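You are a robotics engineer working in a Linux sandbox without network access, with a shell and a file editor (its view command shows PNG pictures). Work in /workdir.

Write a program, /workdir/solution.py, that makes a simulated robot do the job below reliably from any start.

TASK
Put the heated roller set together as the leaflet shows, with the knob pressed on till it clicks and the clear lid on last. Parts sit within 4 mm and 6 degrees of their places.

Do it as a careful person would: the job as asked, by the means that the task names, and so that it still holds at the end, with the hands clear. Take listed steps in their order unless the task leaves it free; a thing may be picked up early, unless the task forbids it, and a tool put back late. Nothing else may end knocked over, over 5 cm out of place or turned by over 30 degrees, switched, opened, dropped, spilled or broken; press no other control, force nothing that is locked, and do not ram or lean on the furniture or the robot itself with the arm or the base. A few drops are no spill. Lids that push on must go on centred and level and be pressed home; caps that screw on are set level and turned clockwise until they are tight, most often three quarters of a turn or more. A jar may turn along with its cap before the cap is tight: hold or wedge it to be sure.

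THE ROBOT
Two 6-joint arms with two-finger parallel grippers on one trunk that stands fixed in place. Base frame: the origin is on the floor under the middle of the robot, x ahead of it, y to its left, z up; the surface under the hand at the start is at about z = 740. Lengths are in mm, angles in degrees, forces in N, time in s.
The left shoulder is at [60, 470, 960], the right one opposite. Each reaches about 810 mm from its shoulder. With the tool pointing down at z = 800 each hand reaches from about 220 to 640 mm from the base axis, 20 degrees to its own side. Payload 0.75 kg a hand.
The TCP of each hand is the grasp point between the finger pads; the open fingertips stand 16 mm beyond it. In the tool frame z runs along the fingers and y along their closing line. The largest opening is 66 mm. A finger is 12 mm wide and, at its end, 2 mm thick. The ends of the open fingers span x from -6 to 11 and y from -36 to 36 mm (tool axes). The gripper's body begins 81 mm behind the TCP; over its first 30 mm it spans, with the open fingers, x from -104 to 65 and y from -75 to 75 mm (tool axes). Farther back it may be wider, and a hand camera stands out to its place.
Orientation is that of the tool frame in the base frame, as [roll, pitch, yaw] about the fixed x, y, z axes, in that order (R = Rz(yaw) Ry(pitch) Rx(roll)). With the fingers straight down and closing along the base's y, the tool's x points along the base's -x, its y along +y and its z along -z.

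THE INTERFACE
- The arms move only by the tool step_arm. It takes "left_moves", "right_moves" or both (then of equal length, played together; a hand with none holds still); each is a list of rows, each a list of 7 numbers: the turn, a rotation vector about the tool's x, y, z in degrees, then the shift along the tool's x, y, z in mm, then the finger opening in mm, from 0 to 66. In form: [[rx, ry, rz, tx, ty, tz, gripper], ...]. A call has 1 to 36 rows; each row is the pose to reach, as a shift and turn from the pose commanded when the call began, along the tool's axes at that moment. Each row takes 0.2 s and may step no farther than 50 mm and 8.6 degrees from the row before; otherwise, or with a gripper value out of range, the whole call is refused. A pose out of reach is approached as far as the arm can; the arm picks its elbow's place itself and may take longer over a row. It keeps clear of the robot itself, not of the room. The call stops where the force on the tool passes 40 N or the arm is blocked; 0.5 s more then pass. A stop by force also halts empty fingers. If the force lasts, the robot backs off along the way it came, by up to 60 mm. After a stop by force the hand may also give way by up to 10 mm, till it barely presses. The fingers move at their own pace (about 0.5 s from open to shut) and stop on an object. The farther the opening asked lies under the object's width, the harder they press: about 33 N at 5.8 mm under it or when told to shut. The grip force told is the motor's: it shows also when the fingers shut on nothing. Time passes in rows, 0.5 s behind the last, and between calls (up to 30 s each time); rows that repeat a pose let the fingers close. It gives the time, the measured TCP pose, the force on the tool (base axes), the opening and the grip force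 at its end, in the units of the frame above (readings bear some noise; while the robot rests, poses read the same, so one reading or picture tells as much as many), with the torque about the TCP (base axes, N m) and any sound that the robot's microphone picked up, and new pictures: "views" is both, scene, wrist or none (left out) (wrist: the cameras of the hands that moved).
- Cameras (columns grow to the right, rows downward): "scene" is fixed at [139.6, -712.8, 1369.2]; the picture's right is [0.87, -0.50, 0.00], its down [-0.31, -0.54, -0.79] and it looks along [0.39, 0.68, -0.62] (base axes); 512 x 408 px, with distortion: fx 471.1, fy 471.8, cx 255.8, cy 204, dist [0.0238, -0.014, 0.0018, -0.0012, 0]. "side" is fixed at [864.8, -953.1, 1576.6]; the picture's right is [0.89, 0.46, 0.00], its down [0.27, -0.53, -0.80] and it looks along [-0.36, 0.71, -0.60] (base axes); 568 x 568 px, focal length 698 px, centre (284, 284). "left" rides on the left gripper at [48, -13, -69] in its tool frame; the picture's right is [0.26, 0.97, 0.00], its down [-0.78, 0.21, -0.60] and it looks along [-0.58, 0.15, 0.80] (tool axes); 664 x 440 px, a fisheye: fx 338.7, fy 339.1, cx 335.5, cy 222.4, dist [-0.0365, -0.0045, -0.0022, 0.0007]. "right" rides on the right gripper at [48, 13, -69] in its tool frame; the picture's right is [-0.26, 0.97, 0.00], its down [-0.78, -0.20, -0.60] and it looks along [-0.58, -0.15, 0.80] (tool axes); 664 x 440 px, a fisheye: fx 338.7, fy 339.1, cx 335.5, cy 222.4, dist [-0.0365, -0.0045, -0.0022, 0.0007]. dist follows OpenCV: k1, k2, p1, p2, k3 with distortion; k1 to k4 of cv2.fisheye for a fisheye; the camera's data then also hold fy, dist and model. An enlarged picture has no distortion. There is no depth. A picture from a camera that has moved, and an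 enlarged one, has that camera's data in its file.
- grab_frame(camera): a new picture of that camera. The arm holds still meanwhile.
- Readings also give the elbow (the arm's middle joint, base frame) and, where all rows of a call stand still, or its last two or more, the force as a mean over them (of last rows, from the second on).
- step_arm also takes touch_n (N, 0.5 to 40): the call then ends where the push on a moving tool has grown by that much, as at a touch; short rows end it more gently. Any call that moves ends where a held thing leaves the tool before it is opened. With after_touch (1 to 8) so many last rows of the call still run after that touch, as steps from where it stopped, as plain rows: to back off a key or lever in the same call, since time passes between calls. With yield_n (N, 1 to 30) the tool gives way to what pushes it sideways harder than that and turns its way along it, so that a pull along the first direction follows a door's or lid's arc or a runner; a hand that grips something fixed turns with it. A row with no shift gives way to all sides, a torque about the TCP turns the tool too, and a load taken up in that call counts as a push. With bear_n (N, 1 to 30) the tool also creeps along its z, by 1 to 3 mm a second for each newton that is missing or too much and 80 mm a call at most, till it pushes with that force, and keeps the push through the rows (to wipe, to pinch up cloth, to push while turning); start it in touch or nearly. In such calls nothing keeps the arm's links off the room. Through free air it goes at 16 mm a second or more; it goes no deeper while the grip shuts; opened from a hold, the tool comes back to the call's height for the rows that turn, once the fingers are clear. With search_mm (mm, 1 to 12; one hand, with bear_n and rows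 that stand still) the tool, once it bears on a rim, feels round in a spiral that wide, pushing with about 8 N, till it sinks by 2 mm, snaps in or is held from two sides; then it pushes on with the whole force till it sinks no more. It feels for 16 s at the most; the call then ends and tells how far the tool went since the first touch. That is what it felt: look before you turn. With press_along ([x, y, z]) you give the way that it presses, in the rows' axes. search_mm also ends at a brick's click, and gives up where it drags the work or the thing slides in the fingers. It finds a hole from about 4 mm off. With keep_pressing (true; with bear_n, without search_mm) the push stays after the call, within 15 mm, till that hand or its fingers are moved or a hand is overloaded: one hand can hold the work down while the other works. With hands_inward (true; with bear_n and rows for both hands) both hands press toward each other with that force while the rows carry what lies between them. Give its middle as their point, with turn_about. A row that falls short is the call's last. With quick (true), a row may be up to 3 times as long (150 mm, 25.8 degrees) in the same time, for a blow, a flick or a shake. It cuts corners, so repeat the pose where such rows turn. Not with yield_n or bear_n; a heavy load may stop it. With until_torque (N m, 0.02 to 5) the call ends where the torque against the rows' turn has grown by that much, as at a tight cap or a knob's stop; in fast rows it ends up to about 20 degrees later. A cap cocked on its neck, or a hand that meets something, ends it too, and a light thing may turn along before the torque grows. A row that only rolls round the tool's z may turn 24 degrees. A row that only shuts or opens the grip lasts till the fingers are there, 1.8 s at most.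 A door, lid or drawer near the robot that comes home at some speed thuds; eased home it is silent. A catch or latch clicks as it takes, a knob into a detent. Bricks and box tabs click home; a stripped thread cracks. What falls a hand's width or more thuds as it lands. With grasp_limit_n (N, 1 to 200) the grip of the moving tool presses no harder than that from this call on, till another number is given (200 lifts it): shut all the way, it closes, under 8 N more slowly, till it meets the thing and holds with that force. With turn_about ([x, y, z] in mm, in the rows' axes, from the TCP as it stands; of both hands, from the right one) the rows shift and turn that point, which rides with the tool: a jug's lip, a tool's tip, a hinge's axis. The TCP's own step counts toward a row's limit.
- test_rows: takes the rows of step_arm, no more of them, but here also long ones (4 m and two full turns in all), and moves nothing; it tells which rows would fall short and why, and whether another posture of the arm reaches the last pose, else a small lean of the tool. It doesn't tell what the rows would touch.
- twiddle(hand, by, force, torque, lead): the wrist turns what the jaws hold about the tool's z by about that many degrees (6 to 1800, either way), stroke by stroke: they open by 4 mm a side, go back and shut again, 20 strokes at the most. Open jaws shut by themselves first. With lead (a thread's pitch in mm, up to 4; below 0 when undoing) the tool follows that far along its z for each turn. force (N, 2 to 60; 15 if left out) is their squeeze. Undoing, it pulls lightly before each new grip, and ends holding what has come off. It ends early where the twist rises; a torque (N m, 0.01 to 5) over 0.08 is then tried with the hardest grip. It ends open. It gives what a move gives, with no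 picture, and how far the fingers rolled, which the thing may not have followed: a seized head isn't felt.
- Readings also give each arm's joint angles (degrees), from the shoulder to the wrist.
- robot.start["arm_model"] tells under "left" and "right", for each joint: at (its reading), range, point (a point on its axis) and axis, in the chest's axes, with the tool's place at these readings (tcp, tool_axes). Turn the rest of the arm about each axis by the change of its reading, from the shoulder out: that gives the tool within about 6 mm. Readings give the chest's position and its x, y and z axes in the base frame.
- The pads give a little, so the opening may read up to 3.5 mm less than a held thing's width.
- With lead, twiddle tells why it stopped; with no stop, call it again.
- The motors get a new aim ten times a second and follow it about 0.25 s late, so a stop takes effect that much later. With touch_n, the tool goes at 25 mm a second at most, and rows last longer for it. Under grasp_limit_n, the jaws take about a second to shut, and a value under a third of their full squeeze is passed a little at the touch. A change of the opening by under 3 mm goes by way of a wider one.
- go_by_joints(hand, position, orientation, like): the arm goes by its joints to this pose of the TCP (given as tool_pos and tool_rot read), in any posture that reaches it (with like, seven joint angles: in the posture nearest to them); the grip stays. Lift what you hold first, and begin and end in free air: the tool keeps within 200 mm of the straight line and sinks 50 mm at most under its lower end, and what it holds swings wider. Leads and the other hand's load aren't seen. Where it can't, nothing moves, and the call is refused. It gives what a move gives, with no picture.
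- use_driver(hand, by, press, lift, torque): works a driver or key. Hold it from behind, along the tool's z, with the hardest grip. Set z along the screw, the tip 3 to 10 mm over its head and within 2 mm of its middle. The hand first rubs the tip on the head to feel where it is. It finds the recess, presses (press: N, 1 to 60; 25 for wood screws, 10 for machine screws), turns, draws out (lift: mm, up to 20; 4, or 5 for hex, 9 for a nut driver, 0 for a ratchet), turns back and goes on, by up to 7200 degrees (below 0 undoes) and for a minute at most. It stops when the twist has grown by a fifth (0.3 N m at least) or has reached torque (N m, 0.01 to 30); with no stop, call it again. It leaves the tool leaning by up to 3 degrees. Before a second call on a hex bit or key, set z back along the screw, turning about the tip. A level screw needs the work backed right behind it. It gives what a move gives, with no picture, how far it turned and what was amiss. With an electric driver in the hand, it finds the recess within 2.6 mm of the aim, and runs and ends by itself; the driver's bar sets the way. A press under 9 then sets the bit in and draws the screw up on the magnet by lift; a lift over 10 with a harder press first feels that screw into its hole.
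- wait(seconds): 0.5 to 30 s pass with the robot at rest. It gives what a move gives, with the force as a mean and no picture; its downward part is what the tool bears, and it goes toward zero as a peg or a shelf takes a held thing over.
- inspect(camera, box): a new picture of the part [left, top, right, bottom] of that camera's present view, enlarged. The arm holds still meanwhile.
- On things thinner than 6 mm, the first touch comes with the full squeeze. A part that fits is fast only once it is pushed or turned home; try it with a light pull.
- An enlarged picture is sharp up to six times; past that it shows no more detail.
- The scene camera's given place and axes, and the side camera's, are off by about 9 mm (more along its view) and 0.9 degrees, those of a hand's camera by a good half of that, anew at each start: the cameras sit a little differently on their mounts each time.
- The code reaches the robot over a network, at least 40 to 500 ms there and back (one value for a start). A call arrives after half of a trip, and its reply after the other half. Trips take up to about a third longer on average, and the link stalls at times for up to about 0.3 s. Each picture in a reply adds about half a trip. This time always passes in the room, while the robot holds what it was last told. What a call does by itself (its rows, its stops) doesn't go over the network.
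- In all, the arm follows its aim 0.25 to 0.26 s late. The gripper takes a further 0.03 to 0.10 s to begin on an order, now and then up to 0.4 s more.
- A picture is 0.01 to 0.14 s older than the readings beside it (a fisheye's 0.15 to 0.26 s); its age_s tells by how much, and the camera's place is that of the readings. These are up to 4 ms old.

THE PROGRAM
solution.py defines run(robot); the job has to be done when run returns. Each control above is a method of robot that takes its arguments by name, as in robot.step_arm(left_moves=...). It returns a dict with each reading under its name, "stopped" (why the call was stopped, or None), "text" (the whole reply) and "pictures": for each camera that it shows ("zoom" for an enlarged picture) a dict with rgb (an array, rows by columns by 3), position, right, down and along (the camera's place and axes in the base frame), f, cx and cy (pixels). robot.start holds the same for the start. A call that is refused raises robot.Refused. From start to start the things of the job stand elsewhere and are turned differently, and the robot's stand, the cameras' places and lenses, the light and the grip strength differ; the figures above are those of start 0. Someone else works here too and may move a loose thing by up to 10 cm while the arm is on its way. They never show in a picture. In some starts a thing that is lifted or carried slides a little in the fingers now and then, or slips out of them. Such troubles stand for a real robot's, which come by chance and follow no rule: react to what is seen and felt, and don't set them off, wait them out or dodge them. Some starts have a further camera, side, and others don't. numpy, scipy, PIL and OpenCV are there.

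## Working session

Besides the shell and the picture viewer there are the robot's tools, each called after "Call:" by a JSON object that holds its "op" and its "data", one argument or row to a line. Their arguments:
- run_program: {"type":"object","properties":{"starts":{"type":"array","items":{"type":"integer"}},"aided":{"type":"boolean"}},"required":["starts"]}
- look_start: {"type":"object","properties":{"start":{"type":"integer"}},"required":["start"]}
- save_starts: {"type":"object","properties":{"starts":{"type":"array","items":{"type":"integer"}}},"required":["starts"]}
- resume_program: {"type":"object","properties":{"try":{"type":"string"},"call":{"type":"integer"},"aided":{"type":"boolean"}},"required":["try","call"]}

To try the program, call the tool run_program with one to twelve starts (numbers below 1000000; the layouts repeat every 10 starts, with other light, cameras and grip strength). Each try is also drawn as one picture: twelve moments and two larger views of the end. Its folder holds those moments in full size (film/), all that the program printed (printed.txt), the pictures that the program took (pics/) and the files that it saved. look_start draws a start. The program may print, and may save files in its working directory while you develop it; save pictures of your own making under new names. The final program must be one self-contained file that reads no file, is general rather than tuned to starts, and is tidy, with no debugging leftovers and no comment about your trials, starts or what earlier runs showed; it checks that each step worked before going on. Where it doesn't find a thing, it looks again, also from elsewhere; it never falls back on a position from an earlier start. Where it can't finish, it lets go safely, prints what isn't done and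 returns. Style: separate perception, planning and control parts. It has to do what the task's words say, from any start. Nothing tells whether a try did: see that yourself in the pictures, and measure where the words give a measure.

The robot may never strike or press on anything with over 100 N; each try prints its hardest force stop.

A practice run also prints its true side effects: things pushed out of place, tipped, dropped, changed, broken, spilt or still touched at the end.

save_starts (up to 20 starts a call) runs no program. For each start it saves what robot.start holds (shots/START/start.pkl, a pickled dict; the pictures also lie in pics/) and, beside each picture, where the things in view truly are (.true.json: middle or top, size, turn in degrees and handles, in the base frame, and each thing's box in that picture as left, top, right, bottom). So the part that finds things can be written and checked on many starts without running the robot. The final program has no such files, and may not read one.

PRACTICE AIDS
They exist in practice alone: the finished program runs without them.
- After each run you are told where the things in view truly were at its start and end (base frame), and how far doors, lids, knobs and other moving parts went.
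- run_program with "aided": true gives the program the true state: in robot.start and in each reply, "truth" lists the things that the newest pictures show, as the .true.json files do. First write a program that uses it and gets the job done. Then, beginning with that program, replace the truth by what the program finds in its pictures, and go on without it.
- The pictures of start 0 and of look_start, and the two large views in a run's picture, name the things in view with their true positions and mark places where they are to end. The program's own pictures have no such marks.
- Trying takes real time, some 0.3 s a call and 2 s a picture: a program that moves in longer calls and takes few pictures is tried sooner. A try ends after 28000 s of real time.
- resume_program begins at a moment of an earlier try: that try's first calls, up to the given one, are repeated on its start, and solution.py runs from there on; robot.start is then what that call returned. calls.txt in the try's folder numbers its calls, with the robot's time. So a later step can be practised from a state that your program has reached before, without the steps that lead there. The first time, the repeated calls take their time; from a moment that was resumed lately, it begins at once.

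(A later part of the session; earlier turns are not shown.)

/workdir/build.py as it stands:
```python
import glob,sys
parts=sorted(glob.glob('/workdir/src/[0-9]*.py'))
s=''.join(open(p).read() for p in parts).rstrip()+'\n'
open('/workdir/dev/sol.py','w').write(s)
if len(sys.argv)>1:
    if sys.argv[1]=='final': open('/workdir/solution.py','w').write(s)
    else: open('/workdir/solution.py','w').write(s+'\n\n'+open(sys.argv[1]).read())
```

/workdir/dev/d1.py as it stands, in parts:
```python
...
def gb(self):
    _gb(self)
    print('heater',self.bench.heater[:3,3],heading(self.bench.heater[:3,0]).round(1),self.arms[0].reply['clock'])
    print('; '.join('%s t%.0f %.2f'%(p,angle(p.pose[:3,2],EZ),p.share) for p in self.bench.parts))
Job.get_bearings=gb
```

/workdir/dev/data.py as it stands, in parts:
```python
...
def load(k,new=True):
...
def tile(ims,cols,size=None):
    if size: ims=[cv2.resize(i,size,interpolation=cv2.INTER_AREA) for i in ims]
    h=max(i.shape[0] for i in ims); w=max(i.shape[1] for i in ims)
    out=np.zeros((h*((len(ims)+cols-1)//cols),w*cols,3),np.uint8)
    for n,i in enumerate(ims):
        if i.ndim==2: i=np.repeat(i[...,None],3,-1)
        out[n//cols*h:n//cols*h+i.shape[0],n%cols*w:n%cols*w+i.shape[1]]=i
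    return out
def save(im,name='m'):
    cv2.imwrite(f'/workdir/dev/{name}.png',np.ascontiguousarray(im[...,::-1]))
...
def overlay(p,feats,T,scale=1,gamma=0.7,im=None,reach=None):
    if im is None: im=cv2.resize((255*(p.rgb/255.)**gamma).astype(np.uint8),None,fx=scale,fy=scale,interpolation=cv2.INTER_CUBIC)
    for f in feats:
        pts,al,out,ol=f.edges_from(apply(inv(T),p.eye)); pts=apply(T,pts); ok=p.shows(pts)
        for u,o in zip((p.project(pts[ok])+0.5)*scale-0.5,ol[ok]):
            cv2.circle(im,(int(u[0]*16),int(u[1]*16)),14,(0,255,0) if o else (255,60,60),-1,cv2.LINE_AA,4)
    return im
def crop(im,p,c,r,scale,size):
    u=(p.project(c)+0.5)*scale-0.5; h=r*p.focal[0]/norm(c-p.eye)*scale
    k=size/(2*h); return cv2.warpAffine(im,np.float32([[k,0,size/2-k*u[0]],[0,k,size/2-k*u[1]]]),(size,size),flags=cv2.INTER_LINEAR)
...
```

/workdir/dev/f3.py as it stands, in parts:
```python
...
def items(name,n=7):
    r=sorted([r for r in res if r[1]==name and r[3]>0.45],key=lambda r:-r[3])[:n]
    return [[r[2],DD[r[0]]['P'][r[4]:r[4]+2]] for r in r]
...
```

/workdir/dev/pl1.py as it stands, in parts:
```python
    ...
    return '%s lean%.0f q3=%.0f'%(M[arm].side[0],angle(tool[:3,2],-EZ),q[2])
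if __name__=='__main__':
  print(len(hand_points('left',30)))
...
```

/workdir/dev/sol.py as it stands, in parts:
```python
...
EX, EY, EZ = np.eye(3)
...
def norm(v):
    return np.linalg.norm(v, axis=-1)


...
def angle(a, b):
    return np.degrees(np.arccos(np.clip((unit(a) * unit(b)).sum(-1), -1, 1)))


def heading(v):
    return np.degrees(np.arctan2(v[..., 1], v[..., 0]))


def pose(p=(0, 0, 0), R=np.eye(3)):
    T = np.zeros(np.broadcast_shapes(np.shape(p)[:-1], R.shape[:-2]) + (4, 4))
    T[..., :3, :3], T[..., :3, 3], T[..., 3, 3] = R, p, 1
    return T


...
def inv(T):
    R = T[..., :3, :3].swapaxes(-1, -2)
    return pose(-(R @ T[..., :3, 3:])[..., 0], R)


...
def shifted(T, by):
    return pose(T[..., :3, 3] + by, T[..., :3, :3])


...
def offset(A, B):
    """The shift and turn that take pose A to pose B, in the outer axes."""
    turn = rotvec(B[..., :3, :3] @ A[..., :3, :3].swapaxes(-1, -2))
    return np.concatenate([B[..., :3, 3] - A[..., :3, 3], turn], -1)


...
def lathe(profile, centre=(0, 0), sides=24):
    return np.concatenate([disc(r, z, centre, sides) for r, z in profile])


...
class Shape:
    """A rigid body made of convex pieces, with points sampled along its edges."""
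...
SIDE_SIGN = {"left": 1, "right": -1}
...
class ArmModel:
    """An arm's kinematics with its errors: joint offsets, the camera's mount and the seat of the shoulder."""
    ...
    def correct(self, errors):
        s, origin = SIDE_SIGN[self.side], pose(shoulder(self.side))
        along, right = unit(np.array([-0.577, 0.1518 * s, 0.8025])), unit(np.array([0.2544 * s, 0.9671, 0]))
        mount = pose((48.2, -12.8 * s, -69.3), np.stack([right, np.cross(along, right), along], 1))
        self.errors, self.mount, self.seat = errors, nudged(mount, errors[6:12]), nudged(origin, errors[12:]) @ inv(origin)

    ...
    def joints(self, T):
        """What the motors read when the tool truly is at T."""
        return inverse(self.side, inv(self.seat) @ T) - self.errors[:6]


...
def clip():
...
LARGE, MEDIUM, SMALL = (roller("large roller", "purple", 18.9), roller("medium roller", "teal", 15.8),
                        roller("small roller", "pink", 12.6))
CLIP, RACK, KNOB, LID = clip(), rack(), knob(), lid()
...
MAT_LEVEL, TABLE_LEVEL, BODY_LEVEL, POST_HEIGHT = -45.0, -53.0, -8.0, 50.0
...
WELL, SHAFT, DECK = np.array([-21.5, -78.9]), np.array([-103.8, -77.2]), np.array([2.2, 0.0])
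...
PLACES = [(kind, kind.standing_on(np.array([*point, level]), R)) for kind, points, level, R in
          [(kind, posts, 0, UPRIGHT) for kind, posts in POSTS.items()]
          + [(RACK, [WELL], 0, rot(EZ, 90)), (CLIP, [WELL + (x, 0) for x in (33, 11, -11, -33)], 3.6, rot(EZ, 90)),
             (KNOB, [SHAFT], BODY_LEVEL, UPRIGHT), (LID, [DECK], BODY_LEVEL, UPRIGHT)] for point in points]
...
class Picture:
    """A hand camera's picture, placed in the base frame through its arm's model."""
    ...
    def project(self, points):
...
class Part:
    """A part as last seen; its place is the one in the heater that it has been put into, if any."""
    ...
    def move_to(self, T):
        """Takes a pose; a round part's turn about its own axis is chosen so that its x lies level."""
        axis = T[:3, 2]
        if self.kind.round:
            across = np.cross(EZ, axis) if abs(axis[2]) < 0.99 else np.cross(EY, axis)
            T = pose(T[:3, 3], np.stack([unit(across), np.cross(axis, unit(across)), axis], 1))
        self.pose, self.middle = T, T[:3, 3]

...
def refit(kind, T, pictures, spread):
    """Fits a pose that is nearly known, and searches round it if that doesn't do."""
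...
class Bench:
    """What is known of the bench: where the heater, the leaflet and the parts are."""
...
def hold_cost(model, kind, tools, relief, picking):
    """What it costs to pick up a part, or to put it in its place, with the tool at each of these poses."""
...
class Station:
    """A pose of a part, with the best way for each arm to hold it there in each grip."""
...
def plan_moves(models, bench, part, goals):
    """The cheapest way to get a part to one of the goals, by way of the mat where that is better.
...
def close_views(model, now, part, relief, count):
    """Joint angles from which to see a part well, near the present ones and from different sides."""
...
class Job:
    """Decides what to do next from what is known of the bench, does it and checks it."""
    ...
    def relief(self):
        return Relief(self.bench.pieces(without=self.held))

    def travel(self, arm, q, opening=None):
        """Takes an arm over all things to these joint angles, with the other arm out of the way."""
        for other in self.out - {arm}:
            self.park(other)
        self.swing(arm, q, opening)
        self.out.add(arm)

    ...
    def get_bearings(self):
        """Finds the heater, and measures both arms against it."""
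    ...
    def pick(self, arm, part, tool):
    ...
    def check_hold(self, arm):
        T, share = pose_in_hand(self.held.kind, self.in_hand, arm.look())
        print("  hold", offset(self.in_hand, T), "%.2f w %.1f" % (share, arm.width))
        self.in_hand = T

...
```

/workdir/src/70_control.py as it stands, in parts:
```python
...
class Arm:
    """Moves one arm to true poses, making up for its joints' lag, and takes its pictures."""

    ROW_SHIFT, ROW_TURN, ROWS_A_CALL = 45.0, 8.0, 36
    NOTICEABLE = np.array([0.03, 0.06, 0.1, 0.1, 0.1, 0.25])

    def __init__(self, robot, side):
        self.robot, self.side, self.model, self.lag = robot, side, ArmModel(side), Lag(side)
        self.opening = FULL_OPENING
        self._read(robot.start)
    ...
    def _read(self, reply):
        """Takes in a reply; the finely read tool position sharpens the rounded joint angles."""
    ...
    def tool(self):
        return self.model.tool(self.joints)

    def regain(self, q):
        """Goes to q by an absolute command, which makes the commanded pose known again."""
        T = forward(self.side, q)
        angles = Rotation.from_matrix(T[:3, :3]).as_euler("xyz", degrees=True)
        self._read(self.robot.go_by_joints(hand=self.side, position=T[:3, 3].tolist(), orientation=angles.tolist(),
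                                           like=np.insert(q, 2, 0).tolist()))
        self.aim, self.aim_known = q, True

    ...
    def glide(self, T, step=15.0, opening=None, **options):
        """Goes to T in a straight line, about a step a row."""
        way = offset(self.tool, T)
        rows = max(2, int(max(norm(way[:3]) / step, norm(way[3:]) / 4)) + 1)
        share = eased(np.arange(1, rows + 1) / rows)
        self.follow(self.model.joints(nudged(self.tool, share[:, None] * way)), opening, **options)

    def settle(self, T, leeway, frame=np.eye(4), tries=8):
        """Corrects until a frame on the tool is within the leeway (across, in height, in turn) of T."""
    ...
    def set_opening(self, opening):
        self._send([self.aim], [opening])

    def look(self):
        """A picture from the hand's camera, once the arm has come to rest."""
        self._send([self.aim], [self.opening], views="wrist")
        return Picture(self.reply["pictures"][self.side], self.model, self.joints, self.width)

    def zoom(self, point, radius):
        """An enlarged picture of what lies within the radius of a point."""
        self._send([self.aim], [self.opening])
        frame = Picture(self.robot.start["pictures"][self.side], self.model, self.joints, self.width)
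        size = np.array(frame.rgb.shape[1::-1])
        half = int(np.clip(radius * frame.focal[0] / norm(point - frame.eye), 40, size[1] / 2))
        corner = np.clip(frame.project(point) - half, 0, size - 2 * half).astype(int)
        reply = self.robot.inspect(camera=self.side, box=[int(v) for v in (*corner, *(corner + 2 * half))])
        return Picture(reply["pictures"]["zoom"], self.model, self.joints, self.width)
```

View /workdir/dev/m.png

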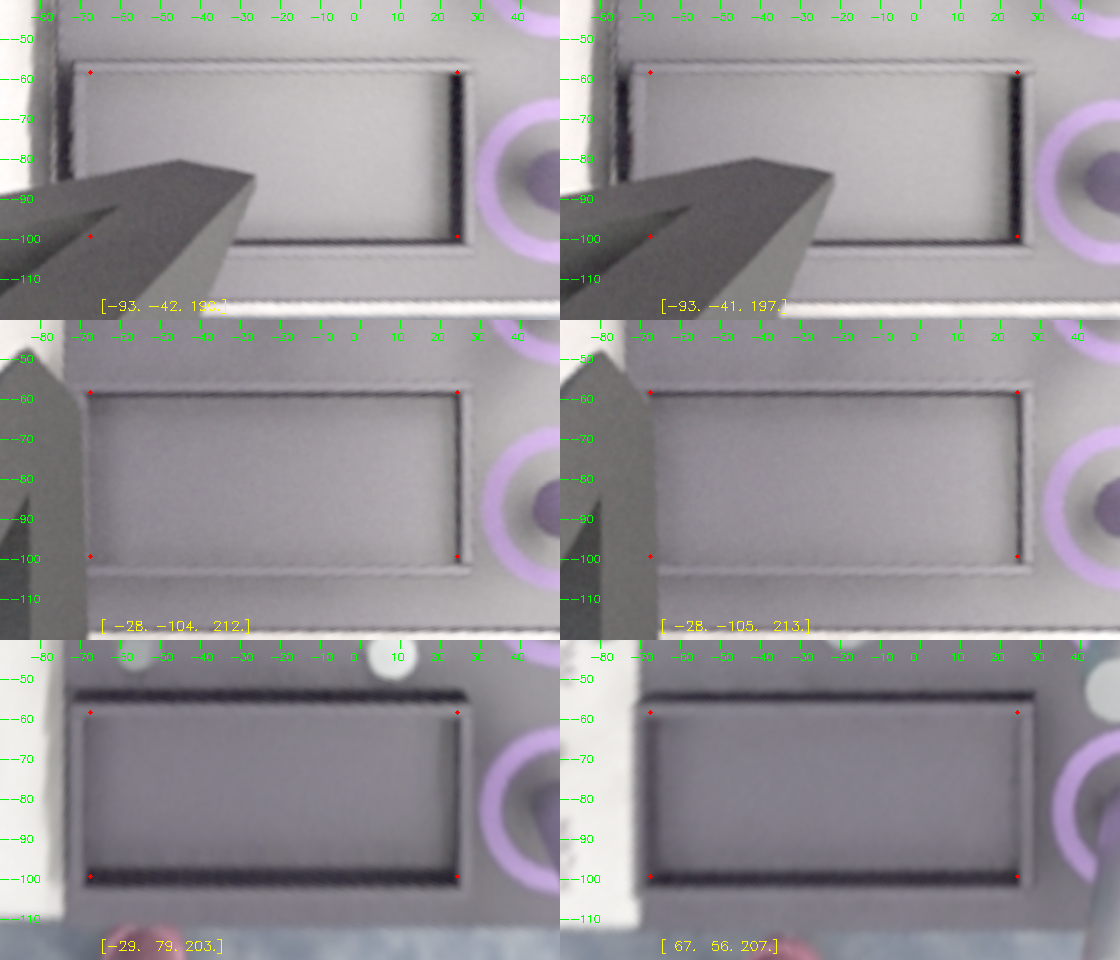

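```bash
cd /workdir && cat > dev/dbg.py <<'E'
# ---- development harness ----
import pickle,glob,os,sys,builtins,copy,time,re
np.set_printoptions(suppress=True,precision=1,linewidth=200)
_LOG=open('log.txt','w'); _PICS=[]; _CALLS=[]; _STATES={}; _J=[]
KINDS={x.name:x for x in (LARGE,MEDIUM,SMALL,CLIP,RACK,KNOB,LID)}
def log(*a):
    builtins.print('[%d p%d]'%(len(_CALLS),len(_PICS)),*a,file=_LOG,flush=True)
def print(*a):
    log(*a)
class _Robot:
    def __init__(s,r): s._r=r; s.start=r.start; s.Refused=r.Refused
    def __getattr__(s,n):
        f=getattr(s._r,n)
        def g(**k):
            x=f(**k); _CALLS.append((n,{a:b for a,b in k.items()},{a:b for a,b in x.items() if a!='pictures'}))
            t=[l for l in x.get('text','').split('\n') if re.search('sound|heard|click|thud|stop',l,re.I)]
            if t: log('TEXT',' | '.join(t)[:400])
            return x
        return g
_pi=Picture.__init__
def _pinit(s,data,model,joints,opening):
    _pi(s,data,model,joints,opening)
    if not _J: return
    j=_J[0]; n=len(_PICS); cv2.imwrite('p%03d.jpg'%n,np.asarray(data['rgb'])[...,::-1],[1,97,cv2.IMWRITE_JPEG_SAMPLING_FACTOR,cv2.IMWRITE_JPEG_SAMPLING_FACTOR_444])
    _PICS.append(dict(data={a:b for a,b in data.items() if a!='rgb'},side=model.side,joints=joints,opening=opening,call=len(_CALLS),state=_state(j)))
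Picture.__init__=_pinit
def _state(j):
    return copy.deepcopy(dict(errors=[m.errors for m in j.models],lag=[(a.lag.weights,a.lag.doubt) for a in j.arms],aim=[(a.aim,a.aim_known,a.opening) for a in j.arms],
        heater=j.bench.heater,leaflet=j.bench.leaflet,parts=[(p.kind.name,p.pose,p.share,p.place) for p in j.bench.parts],out=[a.side for a in j.out],
        held=j.bench.parts.index(j.held) if j.held in j.bench.parts else None,in_hand=j.in_hand,call=len(_CALLS),clock=_CALLS[-1][2]['clock'] if _CALLS else 0))
def _restore(j,S):
    for a,e,l,m in zip(j.arms,S['errors'],S['lag'],S['aim']):
        a.model.correct(e); a.lag.weights,a.lag.doubt=l; a.aim,a.aim_known,a.opening=m
    j.bench.heater,j.bench.leaflet=S['heater'],S['leaflet']; j.bench.parts=[]
    for n,T,s,pl in S['parts']: p=Part(KINDS[n],T,s); p.place=pl; j.bench.parts.append(p)
    j.out={a for a in j.arms if a.side in S['out']}; j.held=None if S['held'] is None else j.bench.parts[S['held']]; j.in_hand=S['in_hand']
_ji=Job.__init__
def _jinit(s,robot): _ji(s,robot); _J.append(s)
Job.__init__=_jinit
_gb=Job.get_bearings
def _get(s):
    st=s.arms[0].robot.start
    if st['clock']>0:
        best=None
        for f in glob.glob('/workdir/runs/*_start%s*/states.pkl'%re.search(r'start(\d+)',os.getcwd()).group(1)):
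            for S in pickle.load(open(f,'rb')).values():
                if abs(S['clock']-st['clock'])<0.02: best=S
        _restore(s,best); log('resumed',best['call']); return
    _gb(s)
    log('heater',s.bench.heater[:3,3],heading(s.bench.heater[:3,0]).round(1),[m.errors for m in s.models])
    log('; '.join('%s t%.0f %.2f'%(p,angle(p.pose[:3,2],EZ),p.share) for p in s.bench.parts))
Job.get_bearings=_get
_pk=Job.pick
def _pick(s,*a):
    _STATES[len(_CALLS)]=_state(s); return _pk(s,*a)
Job.pick=_pick
_run=run
def run(robot):
    t0=time.time()
    try: _run(_Robot(robot))
    except BaseException:
        import traceback; log(traceback.format_exc()); raise
    finally:
        pickle.dump(_STATES,open('states.pkl','wb')); pickle.dump(dict(pics=_PICS,calls=_CALLS,end=_state(_J[0])),open('trace.pkl','wb')); log('real %.0f s'%(time.time()-t0))
E
cat > dev/tr.py <<'E'
from data import *
KINDS={x.name:x for x in (LARGE,MEDIUM,SMALL,CLIP,RACK,KNOB,LID)}
class Trace:
    def __init__(s,n,k=''):
        s.dir=sorted(glob.glob('/workdir/runs/%03d_start%s'%(n,k if k!='' else '*')))[0]; s.__dict__.update(pickle.load(open(s.dir+'/trace.pkl','rb')))
    def pic(s,i,final=False):
        p=s.pics[i]; S=s.end if final else p['state']
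        d=dict(p['data'],rgb=cv2.imread(s.dir+'/p%03d.jpg'%i)[...,::-1].copy())
        x=Picture(d,ArmModel(p['side'],S['errors'][p['side']=='right']),p['joints'],p['opening']); x.S=p['state']; x.H=S['heater']; return x
    def bench(s,S):
        B=Bench(S['heater']); B.leaflet=S['leaflet']
        for n,T,sh,pl in S['parts']: p=Part(KINDS[n],T,sh); p.place=pl; B.parts.append(p)
        return B,[ArmModel(a,e) for a,e in zip(SIDE_SIGN,S['errors'])]
    def view(s,i,scale=1,over=True,gamma=0.7):
        p=s.pic(i); S=p.S; im=overlay(p,[],np.eye(4),scale,gamma)
        if over:
            for k,(n,T,sh,pl) in enumerate(S['parts']):
                if k==S['held']: T=p.tool@S['in_hand']
                im=overlay(p,KINDS[n].features,T,scale,im=im)
        cv2.putText(im,str(i),(5,20),0,0.7,(255,255,0),2); return im
if __name__=='__main__':
    a=sys.argv[1:]; t=Trace(int(a[0]),a[1]); idx=[x for x in a[2:]]
    save(tile([t.view(int(i.rstrip('n')),over=not i.endswith('n')) for i in idx],2))
E
python3 - <<'E'
s=open('/workdir/src/70_control.py').read()
a=s.index('    def zoom(self')
s=s[:a]+'''    def zoom(self, picture, point, radius):
        """What lies within the radius of a point, enlarged from the view that this picture has."""
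        size = np.array(picture.rgb.shape[1::-1])
        half = int(np.clip(radius * picture.focal[0] / norm(point - picture.eye), 40, size[1] / 2))
        corner = np.clip(picture.project(point) - half, 0, size - 2 * half).astype(int)
        reply = self.robot.inspect(camera=self.side, box=[int(v) for v in (*corner, *(corner + 2 * half))])
        return Picture(reply["pictures"]["zoom"], self.model, self.joints, self.width)


'''
open('/workdir/src/70_control.py','w').write(s)
E
cat > dev/x5.py <<'E'
def run(robot):
    job=Job(robot); job.get_bearings()
    def show(arm,tag,foot,frame):
        print(tag,offset(foot,arm.tool@frame),arm.force,{k:v for k,v in arm.reply.items() if not k.startswith(('left','right','pictures','text','chest'))})
    # knob
    part=[p for p in job.bench.parts if p.kind is KNOB][0]; kind=KNOB; target=job.bench.heater@PLACES[-2][1]
    for arm in job.arms[:1]:
        for q in close_views(arm.model,arm.joints,part,job.relief(),3):
            job.travel(arm,q); arm.zoom(arm.look(),part.middle,35)
        sh=Part(KNOB,target,1)
        for q in close_views(arm.model,arm.joints,sh,job.relief(),3):
            job.travel(arm,q); arm.zoom(arm.look(),sh.middle-8*EZ,35)
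    goal=Station(job.models,kind,target,job.relief(),False)
    cost,(k,tool,end)=plan_moves(job.models,job.bench,part,[goal]); arm=job.arms[k]
    job.pick(arm,part,tool)
    options=target@kind.twins; cost=hold_cost(arm.model,kind,options@inv(job.in_hand),job.relief(),False); target=options[cost.argmin()]
    foot=shifted(target,-10.5*EZ); job.travel(arm,arm.model.joints(shifted(target,22*EZ)@inv(job.in_hand))); job.check_hold(arm)
    frame=job.in_hand@inv(target)@foot
    arm.glide(shifted(foot,13*EZ)@inv(frame),8); arm.settle(shifted(foot,13*EZ),(0.5,1.5,0.8),frame)
    for h in (6,2,-2,-6,-10,-15,-20,-26,-32):
        arm.glide(shifted(foot,h*EZ)@inv(frame),8,free=False); show(arm,'h%d'%h,foot,frame)
        if 'click' in arm.reply['text']: print(arm.reply['text']); break
    job.check_hold(arm)
    arm.glide(shifted(foot,0*EZ)@inv(frame),8,free=False); show(arm,'relax',foot,frame)
    arm.set_opening(36); part.move_to(target); job.held=None; arm.glide(shifted(arm.tool,45*EZ),10,free=False)
    for q in close_views(arm.model,arm.joints,sh,job.relief(),3):
        job.travel(arm,q); arm.zoom(arm.look(),sh.middle,35)
    # rack, set down 3.5 mm off and searched for
    part=[p for p in job.bench.parts if p.kind is RACK][0]; kind=RACK; target=job.bench.heater@PLACES[10][1]
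    goal=Station(job.models,kind,target,job.relief(),False)
    cost,(k,tool,end)=plan_moves(job.models,job.bench,part,[goal]); arm=job.arms[k]
    job.pick(arm,part,tool)
    options=target@kind.twins; cost=hold_cost(arm.model,kind,options@inv(job.in_hand),job.relief(),False); target=options[cost.argmin()]
    foot=shifted(target,-13*EZ); job.travel(arm,arm.model.joints(shifted(target,22*EZ)@inv(job.in_hand))); job.check_hold(arm)
    frame=job.in_hand@inv(target)@foot; print('q',arm.joints,cost.min())
    arm.glide(shifted(foot,9*EZ)@inv(frame),8)
    for _ in range(6): arm.settle(shifted(foot,9*EZ),(0.2,0.5,0.8),frame,tries=1); show(arm,'settle',foot,frame)
    off=shifted(foot,[2.5,-2.5,0])
    arm.settle(shifted(off,9*EZ),(0.5,1.5,0.8),frame); arm.glide(shifted(off,2*EZ)@inv(frame),8,free=False); show(arm,'on rim',foot,frame)
    down=(-arm.tool[2,:3]).tolist(); aim0=arm.aim
    arm._read(robot.step_arm(**{arm.side+'_moves':[[0,0,0,0,0,0,0]]*4},bear_n=8,search_mm=5,press_along=down)); print(arm.reply['text']); show(arm,'searched',foot,frame)
    print('aim - joints',aim0-arm.joints)
    arm.set_opening(12); show(arm,'opened',foot,frame); part.move_to(target); job.held=None
    arm.glide(shifted(arm.tool,45*EZ),10,free=False); show(arm,'up',foot,frame)
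    T,share=refit(kind,target,[arm.look()],(5,5,5,5,5,8)); print('left',offset(target,T),share)
    arm.regain(arm.aim); show(arm,'regained',foot,frame)
    for q in close_views(arm.model,arm.joints,part,job.relief(),2):
        job.travel(arm,q); arm.zoom(arm.look(),part.middle,60)
E
cat dev/x5.py dev/dbg.py > dev/tmp.py && python3 build.py dev/tmp.py
```

```text
(no output)
```

Call:
{"op": "run_program", "data": {
  "starts": [2]
}}

```text
start 2: the program crashed; ended at 196 s after 88 calls; force stops 0; side effects: none; picture: runs/016_start2/film.png
truly, at the start (base frame, mm): large hair roller middle [328.0, -348.0, 771.0], turned -53.0 degrees; large hair roller middle [315.0, -124.0, 771.0], turned 48.0 degrees; large hair roller middle [397.0, -127.0, 779.0], turned -47.0 degrees; large hair roller middle [518.0, -157.0, 779.0], turned 168.0 degrees; medium hair roller middle [561.0, -386.0, 771.0], turned 136.0 degrees; medium hair roller middle [639.0, -198.0, 779.0], turned -106.0 degrees; medium hair roller middle [500.0, -234.0, 779.0], turned 34.0 degrees; small hair roller middle [389.0, -352.0, 771.0], turned -138.0 degrees; small hair roller middle [507.0, -101.0, 779.0], turned -144.0 degrees; small hair roller middle [605.0, -270.0, 779.0], turned 73.0 degrees; clip rack middle [344.0, 157.0, 761.0], turned -102.0 degrees; claw clip middle [303.0, 377.0, 759.0], turned 80.0 degrees; claw clip middle [353.0, 14.0, 767.0], turned 134.0 degrees; claw clip middle [311.0, -64.0, 759.0], turned 60.0 degrees; claw clip middle [321.0, 67.0, 759.0], turned 3.0 degrees; clear heater lid middle [567.0, 429.0, 800.0], turned -105.0 degrees
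truly, at the end (base frame, mm): large hair roller middle [328.0, -348.0, 771.0], turned -53.0 degrees; large hair roller middle [315.0, -124.0, 771.0], turned 48.0 degrees; large hair roller middle [397.0, -127.0, 779.0], turned -47.0 degrees; large hair roller middle [518.0, -157.0, 779.0], turned 168.0 degrees; medium hair roller middle [561.0, -386.0, 771.0], turned 136.0 degrees; medium hair roller middle [639.0, -198.0, 779.0], turned -106.0 degrees; medium hair roller middle [500.0, -234.0, 779.0], turned 34.0 degrees; small hair roller middle [389.0, -352.0, 771.0], turned -138.0 degrees; small hair roller middle [507.0, -101.0, 779.0], turned -144.0 degrees; small hair roller middle [605.0, -270.0, 779.0], turned 73.0 degrees; clip rack middle [344.0, 157.0, 761.0], turned -102.0 degrees; claw clip middle [303.0, 377.0, 759.0], turned 80.0 degrees; claw clip middle [353.0, 14.0, 767.0], turned 134.0 degrees; claw clip middle [311.0, -64.0, 759.0], turned 60.0 degrees; claw clip middle [321.0, 67.0, 759.0], turned 3.0 degrees; clear heater lid middle [567.0, 429.0, 800.0], turned -105.0 degrees
Traceback (most recent call last):
  File "solution.py", line 1466, in run
    try: _run(_Robot(robot))
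         ~~~~^^^^^^^^^^^^^^^
  File "solution.py", line 1367, in run
    job.travel(arm,q); arm.zoom(arm.look(),part.middle,35)
                       ~~~~~~~~^^^^^^^^^^^^^^^^^^^^^^^^^^^
  File "solution.py", line 1194, in zoom
    return Picture(reply["pictures"]["zoom"], self.model, self.joints, self.width)
  File "solution.py", line 1431, in _pinit
    _PICS.append(dict(data={a:b for a,b in data.items() if a!='rgb'},side=model.side,joints=joints,opening=opening,call=len(_CALLS),state=_state(j)))
                                                                                                                                          ~~~~~~^^^
  File "solution.py", line 1436, in _state
    held=j.bench.parts.index(j.held) if j.held in j.bench.parts else None,in_hand=j.in_hand,call=len(_CALLS),clock=_CALLS[-1][2]['clock'] if _CALLS else 0))
                                                                                                                   ~~~~~~~~~~~~~^^^^^^^^^
KeyError: 'clock'

During handling of the above exception, another exception occurred:

Traceback (most recent call last):
  File "solution.py", line 1470, in run
    pickle.dump(_STATES,open('states.pkl','wb')); pickle.dump(dict(pics=_PICS,calls=_CALLS,end=_state(_J[0])),open('trace.pkl','wb')); log('real %.0f s'%(time.time()-t0))
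                                                                                               ~~~~~~^^^^^^^
  File "solution.py", line 1436, in _state
    held=j.bench.parts.index(j.held) if j.held in j.bench.parts else None,in_hand=j.in_hand,call=len(_CALLS),clock=_CALLS[-1][2]['clock'] if _CALLS else 0))
                                                                                                                   ~~~~~~~~~~~~~^^^^^^^^^
KeyError: 'clock'
```

```bash
cd /workdir && tail -n +3 runs/016_start2/log.txt | grep -v "^right_\|^chest\|^left_" | cut -c1-330
```

```text
[88 p34] Traceback (most recent call last):
  File "solution.py", line 1466, in run
    try: _run(_Robot(robot))
         ~~~~^^^^^^^^^^^^^^^
  File "solution.py", line 1367, in run
    job.travel(arm,q); arm.zoom(arm.look(),part.middle,35)
                       ~~~~~~~~^^^^^^^^^^^^^^^^^^^^^^^^^^^
  File "solution.py", line 1194, in zoom
    return Picture(reply["pictures"]["zoom"], self.model, self.joints, self.width)
  File "solution.py", line 1431, in _pinit
    _PICS.append(dict(data={a:b for a,b in data.items() if a!='rgb'},side=model.side,joints=joints,opening=opening,call=len(_CALLS),state=_state(j)))
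                                                                                                                                          ~~~~~~^^^
  File "solution.py", line 1436, in _state
    held=j.bench.parts.index(j.held) if j.held in j.bench.parts else None,in_hand=j.in_hand,call=len(_CALLS),clock=_CALLS[-1][2]['clock'] if _CALLS else 0))
                                                                                                                   ~~~~~~~~~~~~~^^^^^^^^^
KeyError: 'clock'
```

```bash
cd /workdir && sed -i "s/clock=_CALLS\[-1\]\[2\]\['clock'\] if _CALLS else 0/clock=_CALLS[-1][2].get('clock',-1) if _CALLS else 0/" dev/dbg.py && cat dev/x5.py dev/dbg.py > dev/tmp.py && python3 build.py dev/tmp.py
```

```text
(no output)
```

Call:
{"op": "run_program", "data": {
  "starts": [2]
}}

```text
start 2: the program ran to its end; ended at 370 s after 178 calls; force stops 0; side effects: none; picture: runs/017_start2/film.png
truly, at the start (base frame, mm): large hair roller middle [328.0, -348.0, 771.0], turned -53.0 degrees; large hair roller middle [315.0, -124.0, 771.0], turned 48.0 degrees; large hair roller middle [397.0, -127.0, 779.0], turned -47.0 degrees; large hair roller middle [518.0, -157.0, 779.0], turned 168.0 degrees; medium hair roller middle [561.0, -386.0, 771.0], turned 136.0 degrees; medium hair roller middle [639.0, -198.0, 779.0], turned -106.0 degrees; medium hair roller middle [500.0, -234.0, 779.0], turned 34.0 degrees; small hair roller middle [389.0, -352.0, 771.0], turned -138.0 degrees; small hair roller middle [507.0, -101.0, 779.0], turned -144.0 degrees; small hair roller middle [605.0, -270.0, 779.0], turned 73.0 degrees; clip rack middle [344.0, 157.0, 761.0], turned -102.0 degrees; claw clip middle [303.0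, 377.0, 759.0], turned 80.0 degrees; claw clip middle [353.0, 14.0, 767.0], turned 134.0 degrees; claw clip middle [311.0, -64.0, 759.0], turned 60.0 degrees; claw clip middle [321.0, 67.0, 759.0], turned 3.0 degrees; clear heater lid middle [567.0, 429.0, 800.0], turned -105.0 degrees
truly, at the end (base frame, mm): large hair roller middle [328.0, -348.0, 771.0], turned -53.0 degrees; large hair roller middle [315.0, -124.0, 771.0], turned 48.0 degrees; large hair roller middle [397.0, -127.0, 779.0], turned -47.0 degrees; large hair roller middle [518.0, -157.0, 779.0], turned 168.0 degrees; medium hair roller middle [561.0, -386.0, 771.0], turned 136.0 degrees; medium hair roller middle [639.0, -198.0, 779.0], turned -106.0 degrees; medium hair roller middle [500.0, -234.0, 779.0], turned 34.0 degrees; small hair roller middle [389.0, -352.0, 771.0], turned -138.0 degrees; small hair roller middle [507.0, -101.0, 779.0], turned -144.0 degrees; small hair roller middle [605.0, -270.0, 779.0], turned 73.0 degrees; clip rack middle [547.0, -13.0, 813.0], turned 91.0 degrees; claw clip middle [303.0, 377.0, 759.0], turned 80.0 degrees; claw clip middle [353.0, 14.0, 767.0], turned 134.0 degrees; claw clip middle [311.0, -64.0, 759.0], turned 60.0 degrees; claw clip middle [321.0, 67.0, 759.0], turned 3.0 degrees; clear heater lid middle [567.0, 429.0, 800.0], turned -105.0 degrees
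```

```bash
cd /workdir && tail -n +3 runs/017_start2/log.txt | grep -v "^right_\|^chest\|^left_" | cut -c1-330
```

```text
[108 p46] pick knob at [393 274 757] left lean 25 [ 0.4 -2.8  0.5  0.6  1.7 -0.6] 0.72
[113 p46]   width 25.5 [-0.2  0.3 -0.8  0.3  0.1 -0. ]
[115 p47]   hold [-3.6  0.7  4.9 -0.   9.3  0. ] 0.93 w 25.5
[118 p48]   hold [ 0.1  0.1 -0.   0.2  0.  -0.1] 0.95 w 25.5
[121 p48] h6 [ 0.7  1.   6.2  0.2 -0.3  0.1] [ 0.4 -0.2  1.9] {'stopped': None, 'clock': 261.9}
[122 p48] h2 [ 1.3 -0.1  4.6  0.1 -0.3 -0.2] [-3.4  3.9  3.1] {'stopped': None, 'clock': 263.1}
[123 p48] h-2 [ 1.8 -2.1  1.8 -0.5 -0.6  0.2] [ 1.7 -2.8  1.5] {'stopped': None, 'clock': 264.2}
[124 p48] h-6 [ 1.8 -2.3 -1.  -0.5 -0.6  0.2] [ 0.5 -1.3  2.2] {'stopped': None, 'clock': 265.4}
[125 p48] h-10 [ 2.1 -2.6 -3.  -0.6 -0.5  0.3] [ 0.9 -1.1  5.2] {'stopped': None, 'clock': 266.6}
[126 p48] h-15 [ 2.6 -3.1 -3.2 -1.  -0.5  0.3] [-3.3  2.1 10. ] {'stopped': None, 'clock': 267.7}
[127 p48] TEXT heard: snap
[127 p48] h-20 [ 2.9 -4.  -4.2 -1.3 -0.6 -0.1] [-4.7  6.5 15.9] {'stopped': None, 'clock': 269.1, 'heard': 'snap'}
[128 p48] h-26 [ 3.3 -4.4 -4.8 -1.3 -0.7  0.1] [-9.9 13.8 21.5] {'stopped': None, 'clock': 270.4}
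[129 p48] h-32 [ 3.5 -4.6 -4.9 -1.6 -0.5 -0.1] [-13.3  17.7  25. ] {'stopped': None, 'clock': 272.0}
[130 p49]   hold [ 0.1  0.2 -0.1  0.1  6.2 -0.1] 0.95 w 25.7
[131 p49] relax [-1.4 -0.3 -4.8  0.3  0.1 -0.1] [ 5.1 -4.8 -4.2] {'stopped': None, 'clock': 274.4}
[145 p56] pick rack at [341 158 763] left lean 39 [ 0.4 -0.7  0.6 -0.7  0.4 -0.1] 0.87
[152 p56]   width 2.7 [-0.7  0.2 -0.6  0.   0.1 -0.1]
[154 p57]   hold [-0.2 -0.1 -0.6  0.2  0.1  0.5] 0.92 w 2.7
[157 p58]   hold [ 0.3  0.   0.2 -0.2  0.5  0.2] 0.94 w 2.7
[157 p58] q [ 55.3  63.8  33.5 -37.5  61.7  64.1] 2.5792246313056557
[159 p58] settle [-0.1  0.  11.2  0.1  0.1  0.1] [-0.8  1.8  1. ] {'stopped': None, 'clock': 327.3}
[160 p58] settle [-0.2  0.1 11.   0.1  0.1  0.1] [0.  2.3 0.7] {'stopped': None, 'clock': 328.4}
[161 p58] settle [-0.2  0.2  9.2  0.2  0.1  0.2] [-3.4  3.2  0.4] {'stopped': None, 'clock': 329.6}
[162 p58] settle [-0.2  0.8 10.2  0.3  0.2  0.3] [ 2.2 -4.3 -0.7] {'stopped': None, 'clock': 330.8}
[163 p58] settle [-0.6 -0.3  9.4  0.1  0.3  0.1] [-4.1  5.8  0.3] {'stopped': None, 'clock': 331.9}
[164 p58] settle [-0.1 -1.2  9.2 -0.   0.  -0.3] [ 3.4 -5.8  1. ] {'stopped': None, 'clock': 333.1}
[167 p58] on rim [ 3.9 -3.   9.3 -0.2 -0.3  0.3] [-3.   4.1  3.5] {'stopped': None, 'clock': 336.5}
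[168 p58] clock: 354.1
left joints allow a turn about the tool's z of: [240.0, -100.0]
the left tool went since the first touch: [-3.0, 0.1, -0.2]
[168 p58] searched [ 2.8 -5.6  9.1 -0.8 -1.6 -0.2] [-4.   6.7  8.6] {'stopped': None, 'clock': 354.1, 'the left tool went since the first touch': [-3.0, 0.1, -0.2]}
[168 p58] aim - joints [-0.4  0.8 -3.5  1.8  2.  -2.4]
[169 p58] opened [ 2.1 -5.5  4.3 -0.7 -1.  -0.2] [-2.8  4.1  5.6] {'stopped': None, 'clock': 355.5}
[170 p58] up [-1.9 -2.9 37.7 -0.7 -0.9  0.1] [ 0.7 -0.4 -2.2] {'stopped': None, 'clock': 357.3}
[171 p59] left [-2.1 -2.4  9.2  0.4  0.8  1. ] 0.8414744079826283
[172 p59] regained [ 0.9 -8.7 62.9 -1.6 -1.5 -0.3] [-2.6  3.5 -1.3] {'stopped': None, 'clock': 359.4}
[178 p63] real 314 s
```

```bash
cd /workdir/dev && python3 - <<'E'
from tr import *
t=Trace(17); ims=[]
for i in (35,37,39,41,43,45,51,53,55):
    p=t.pic(i); ims.append(cv2.resize(t.view(i,2,over=i<40 ,gamma=0.5),(400,400)))
for i in (46,47,48):
    p=t.pic(i); im=t.view(i,2,over=False,gamma=0.5); im=overlay(p,KNOB.features,p.tool@t.pics[i+1]['state']['in_hand'],2,im=im); ims.append(crop(im,p,p.tool[:3,3]+10*p.tool[:3,2],30,2,400))
save(tile(ims,4))
E
```

```text
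(no output)
```

View /workdir/dev/m.png

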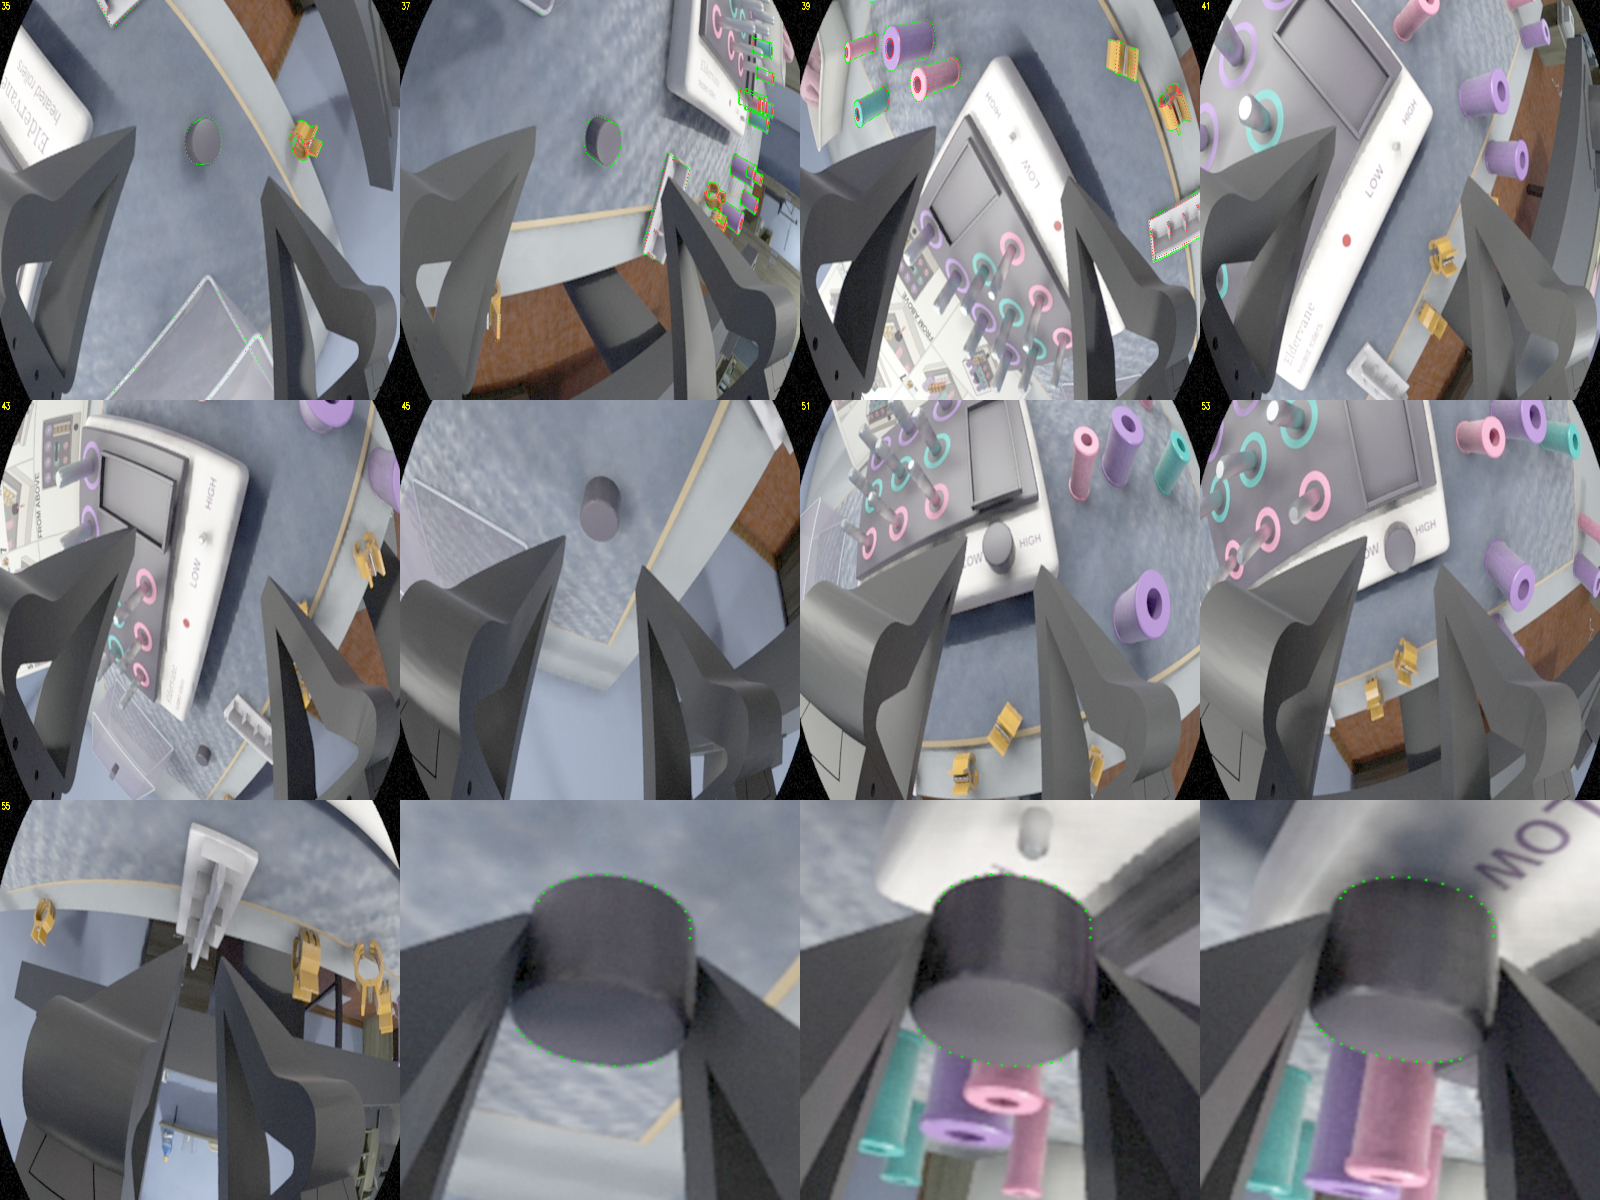

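```bash
cd /workdir/dev && python3 - <<'E'
from tr import *
t=Trace(17); ims=[]
Z=[i for i,p in enumerate(t.pics) if p['data'].get('model')!='fisheye']; print(Z)
for i in Z:
    p=t.pic(i); im=t.view(i,2,over=i<39 or i>57,gamma=0.55)
    if 39<i<45:
        im=overlay(p,[Shape([lathe([(3.5, BODY_LEVEL), (3.5, 2)], SHAFT)],step=1.5)],p.H,2,im=im)
    if 45<i<57: im=overlay(p,KNOB.features,p.H@PLACES[-2][1],2,im=im)
    ims.append(cv2.resize(im,(400,400),interpolation=cv2.INTER_AREA))
save(tile(ims,4))
E
```

```text
[34, 36, 38, 40, 42, 44, 50, 52, 54, 60, 62]
```

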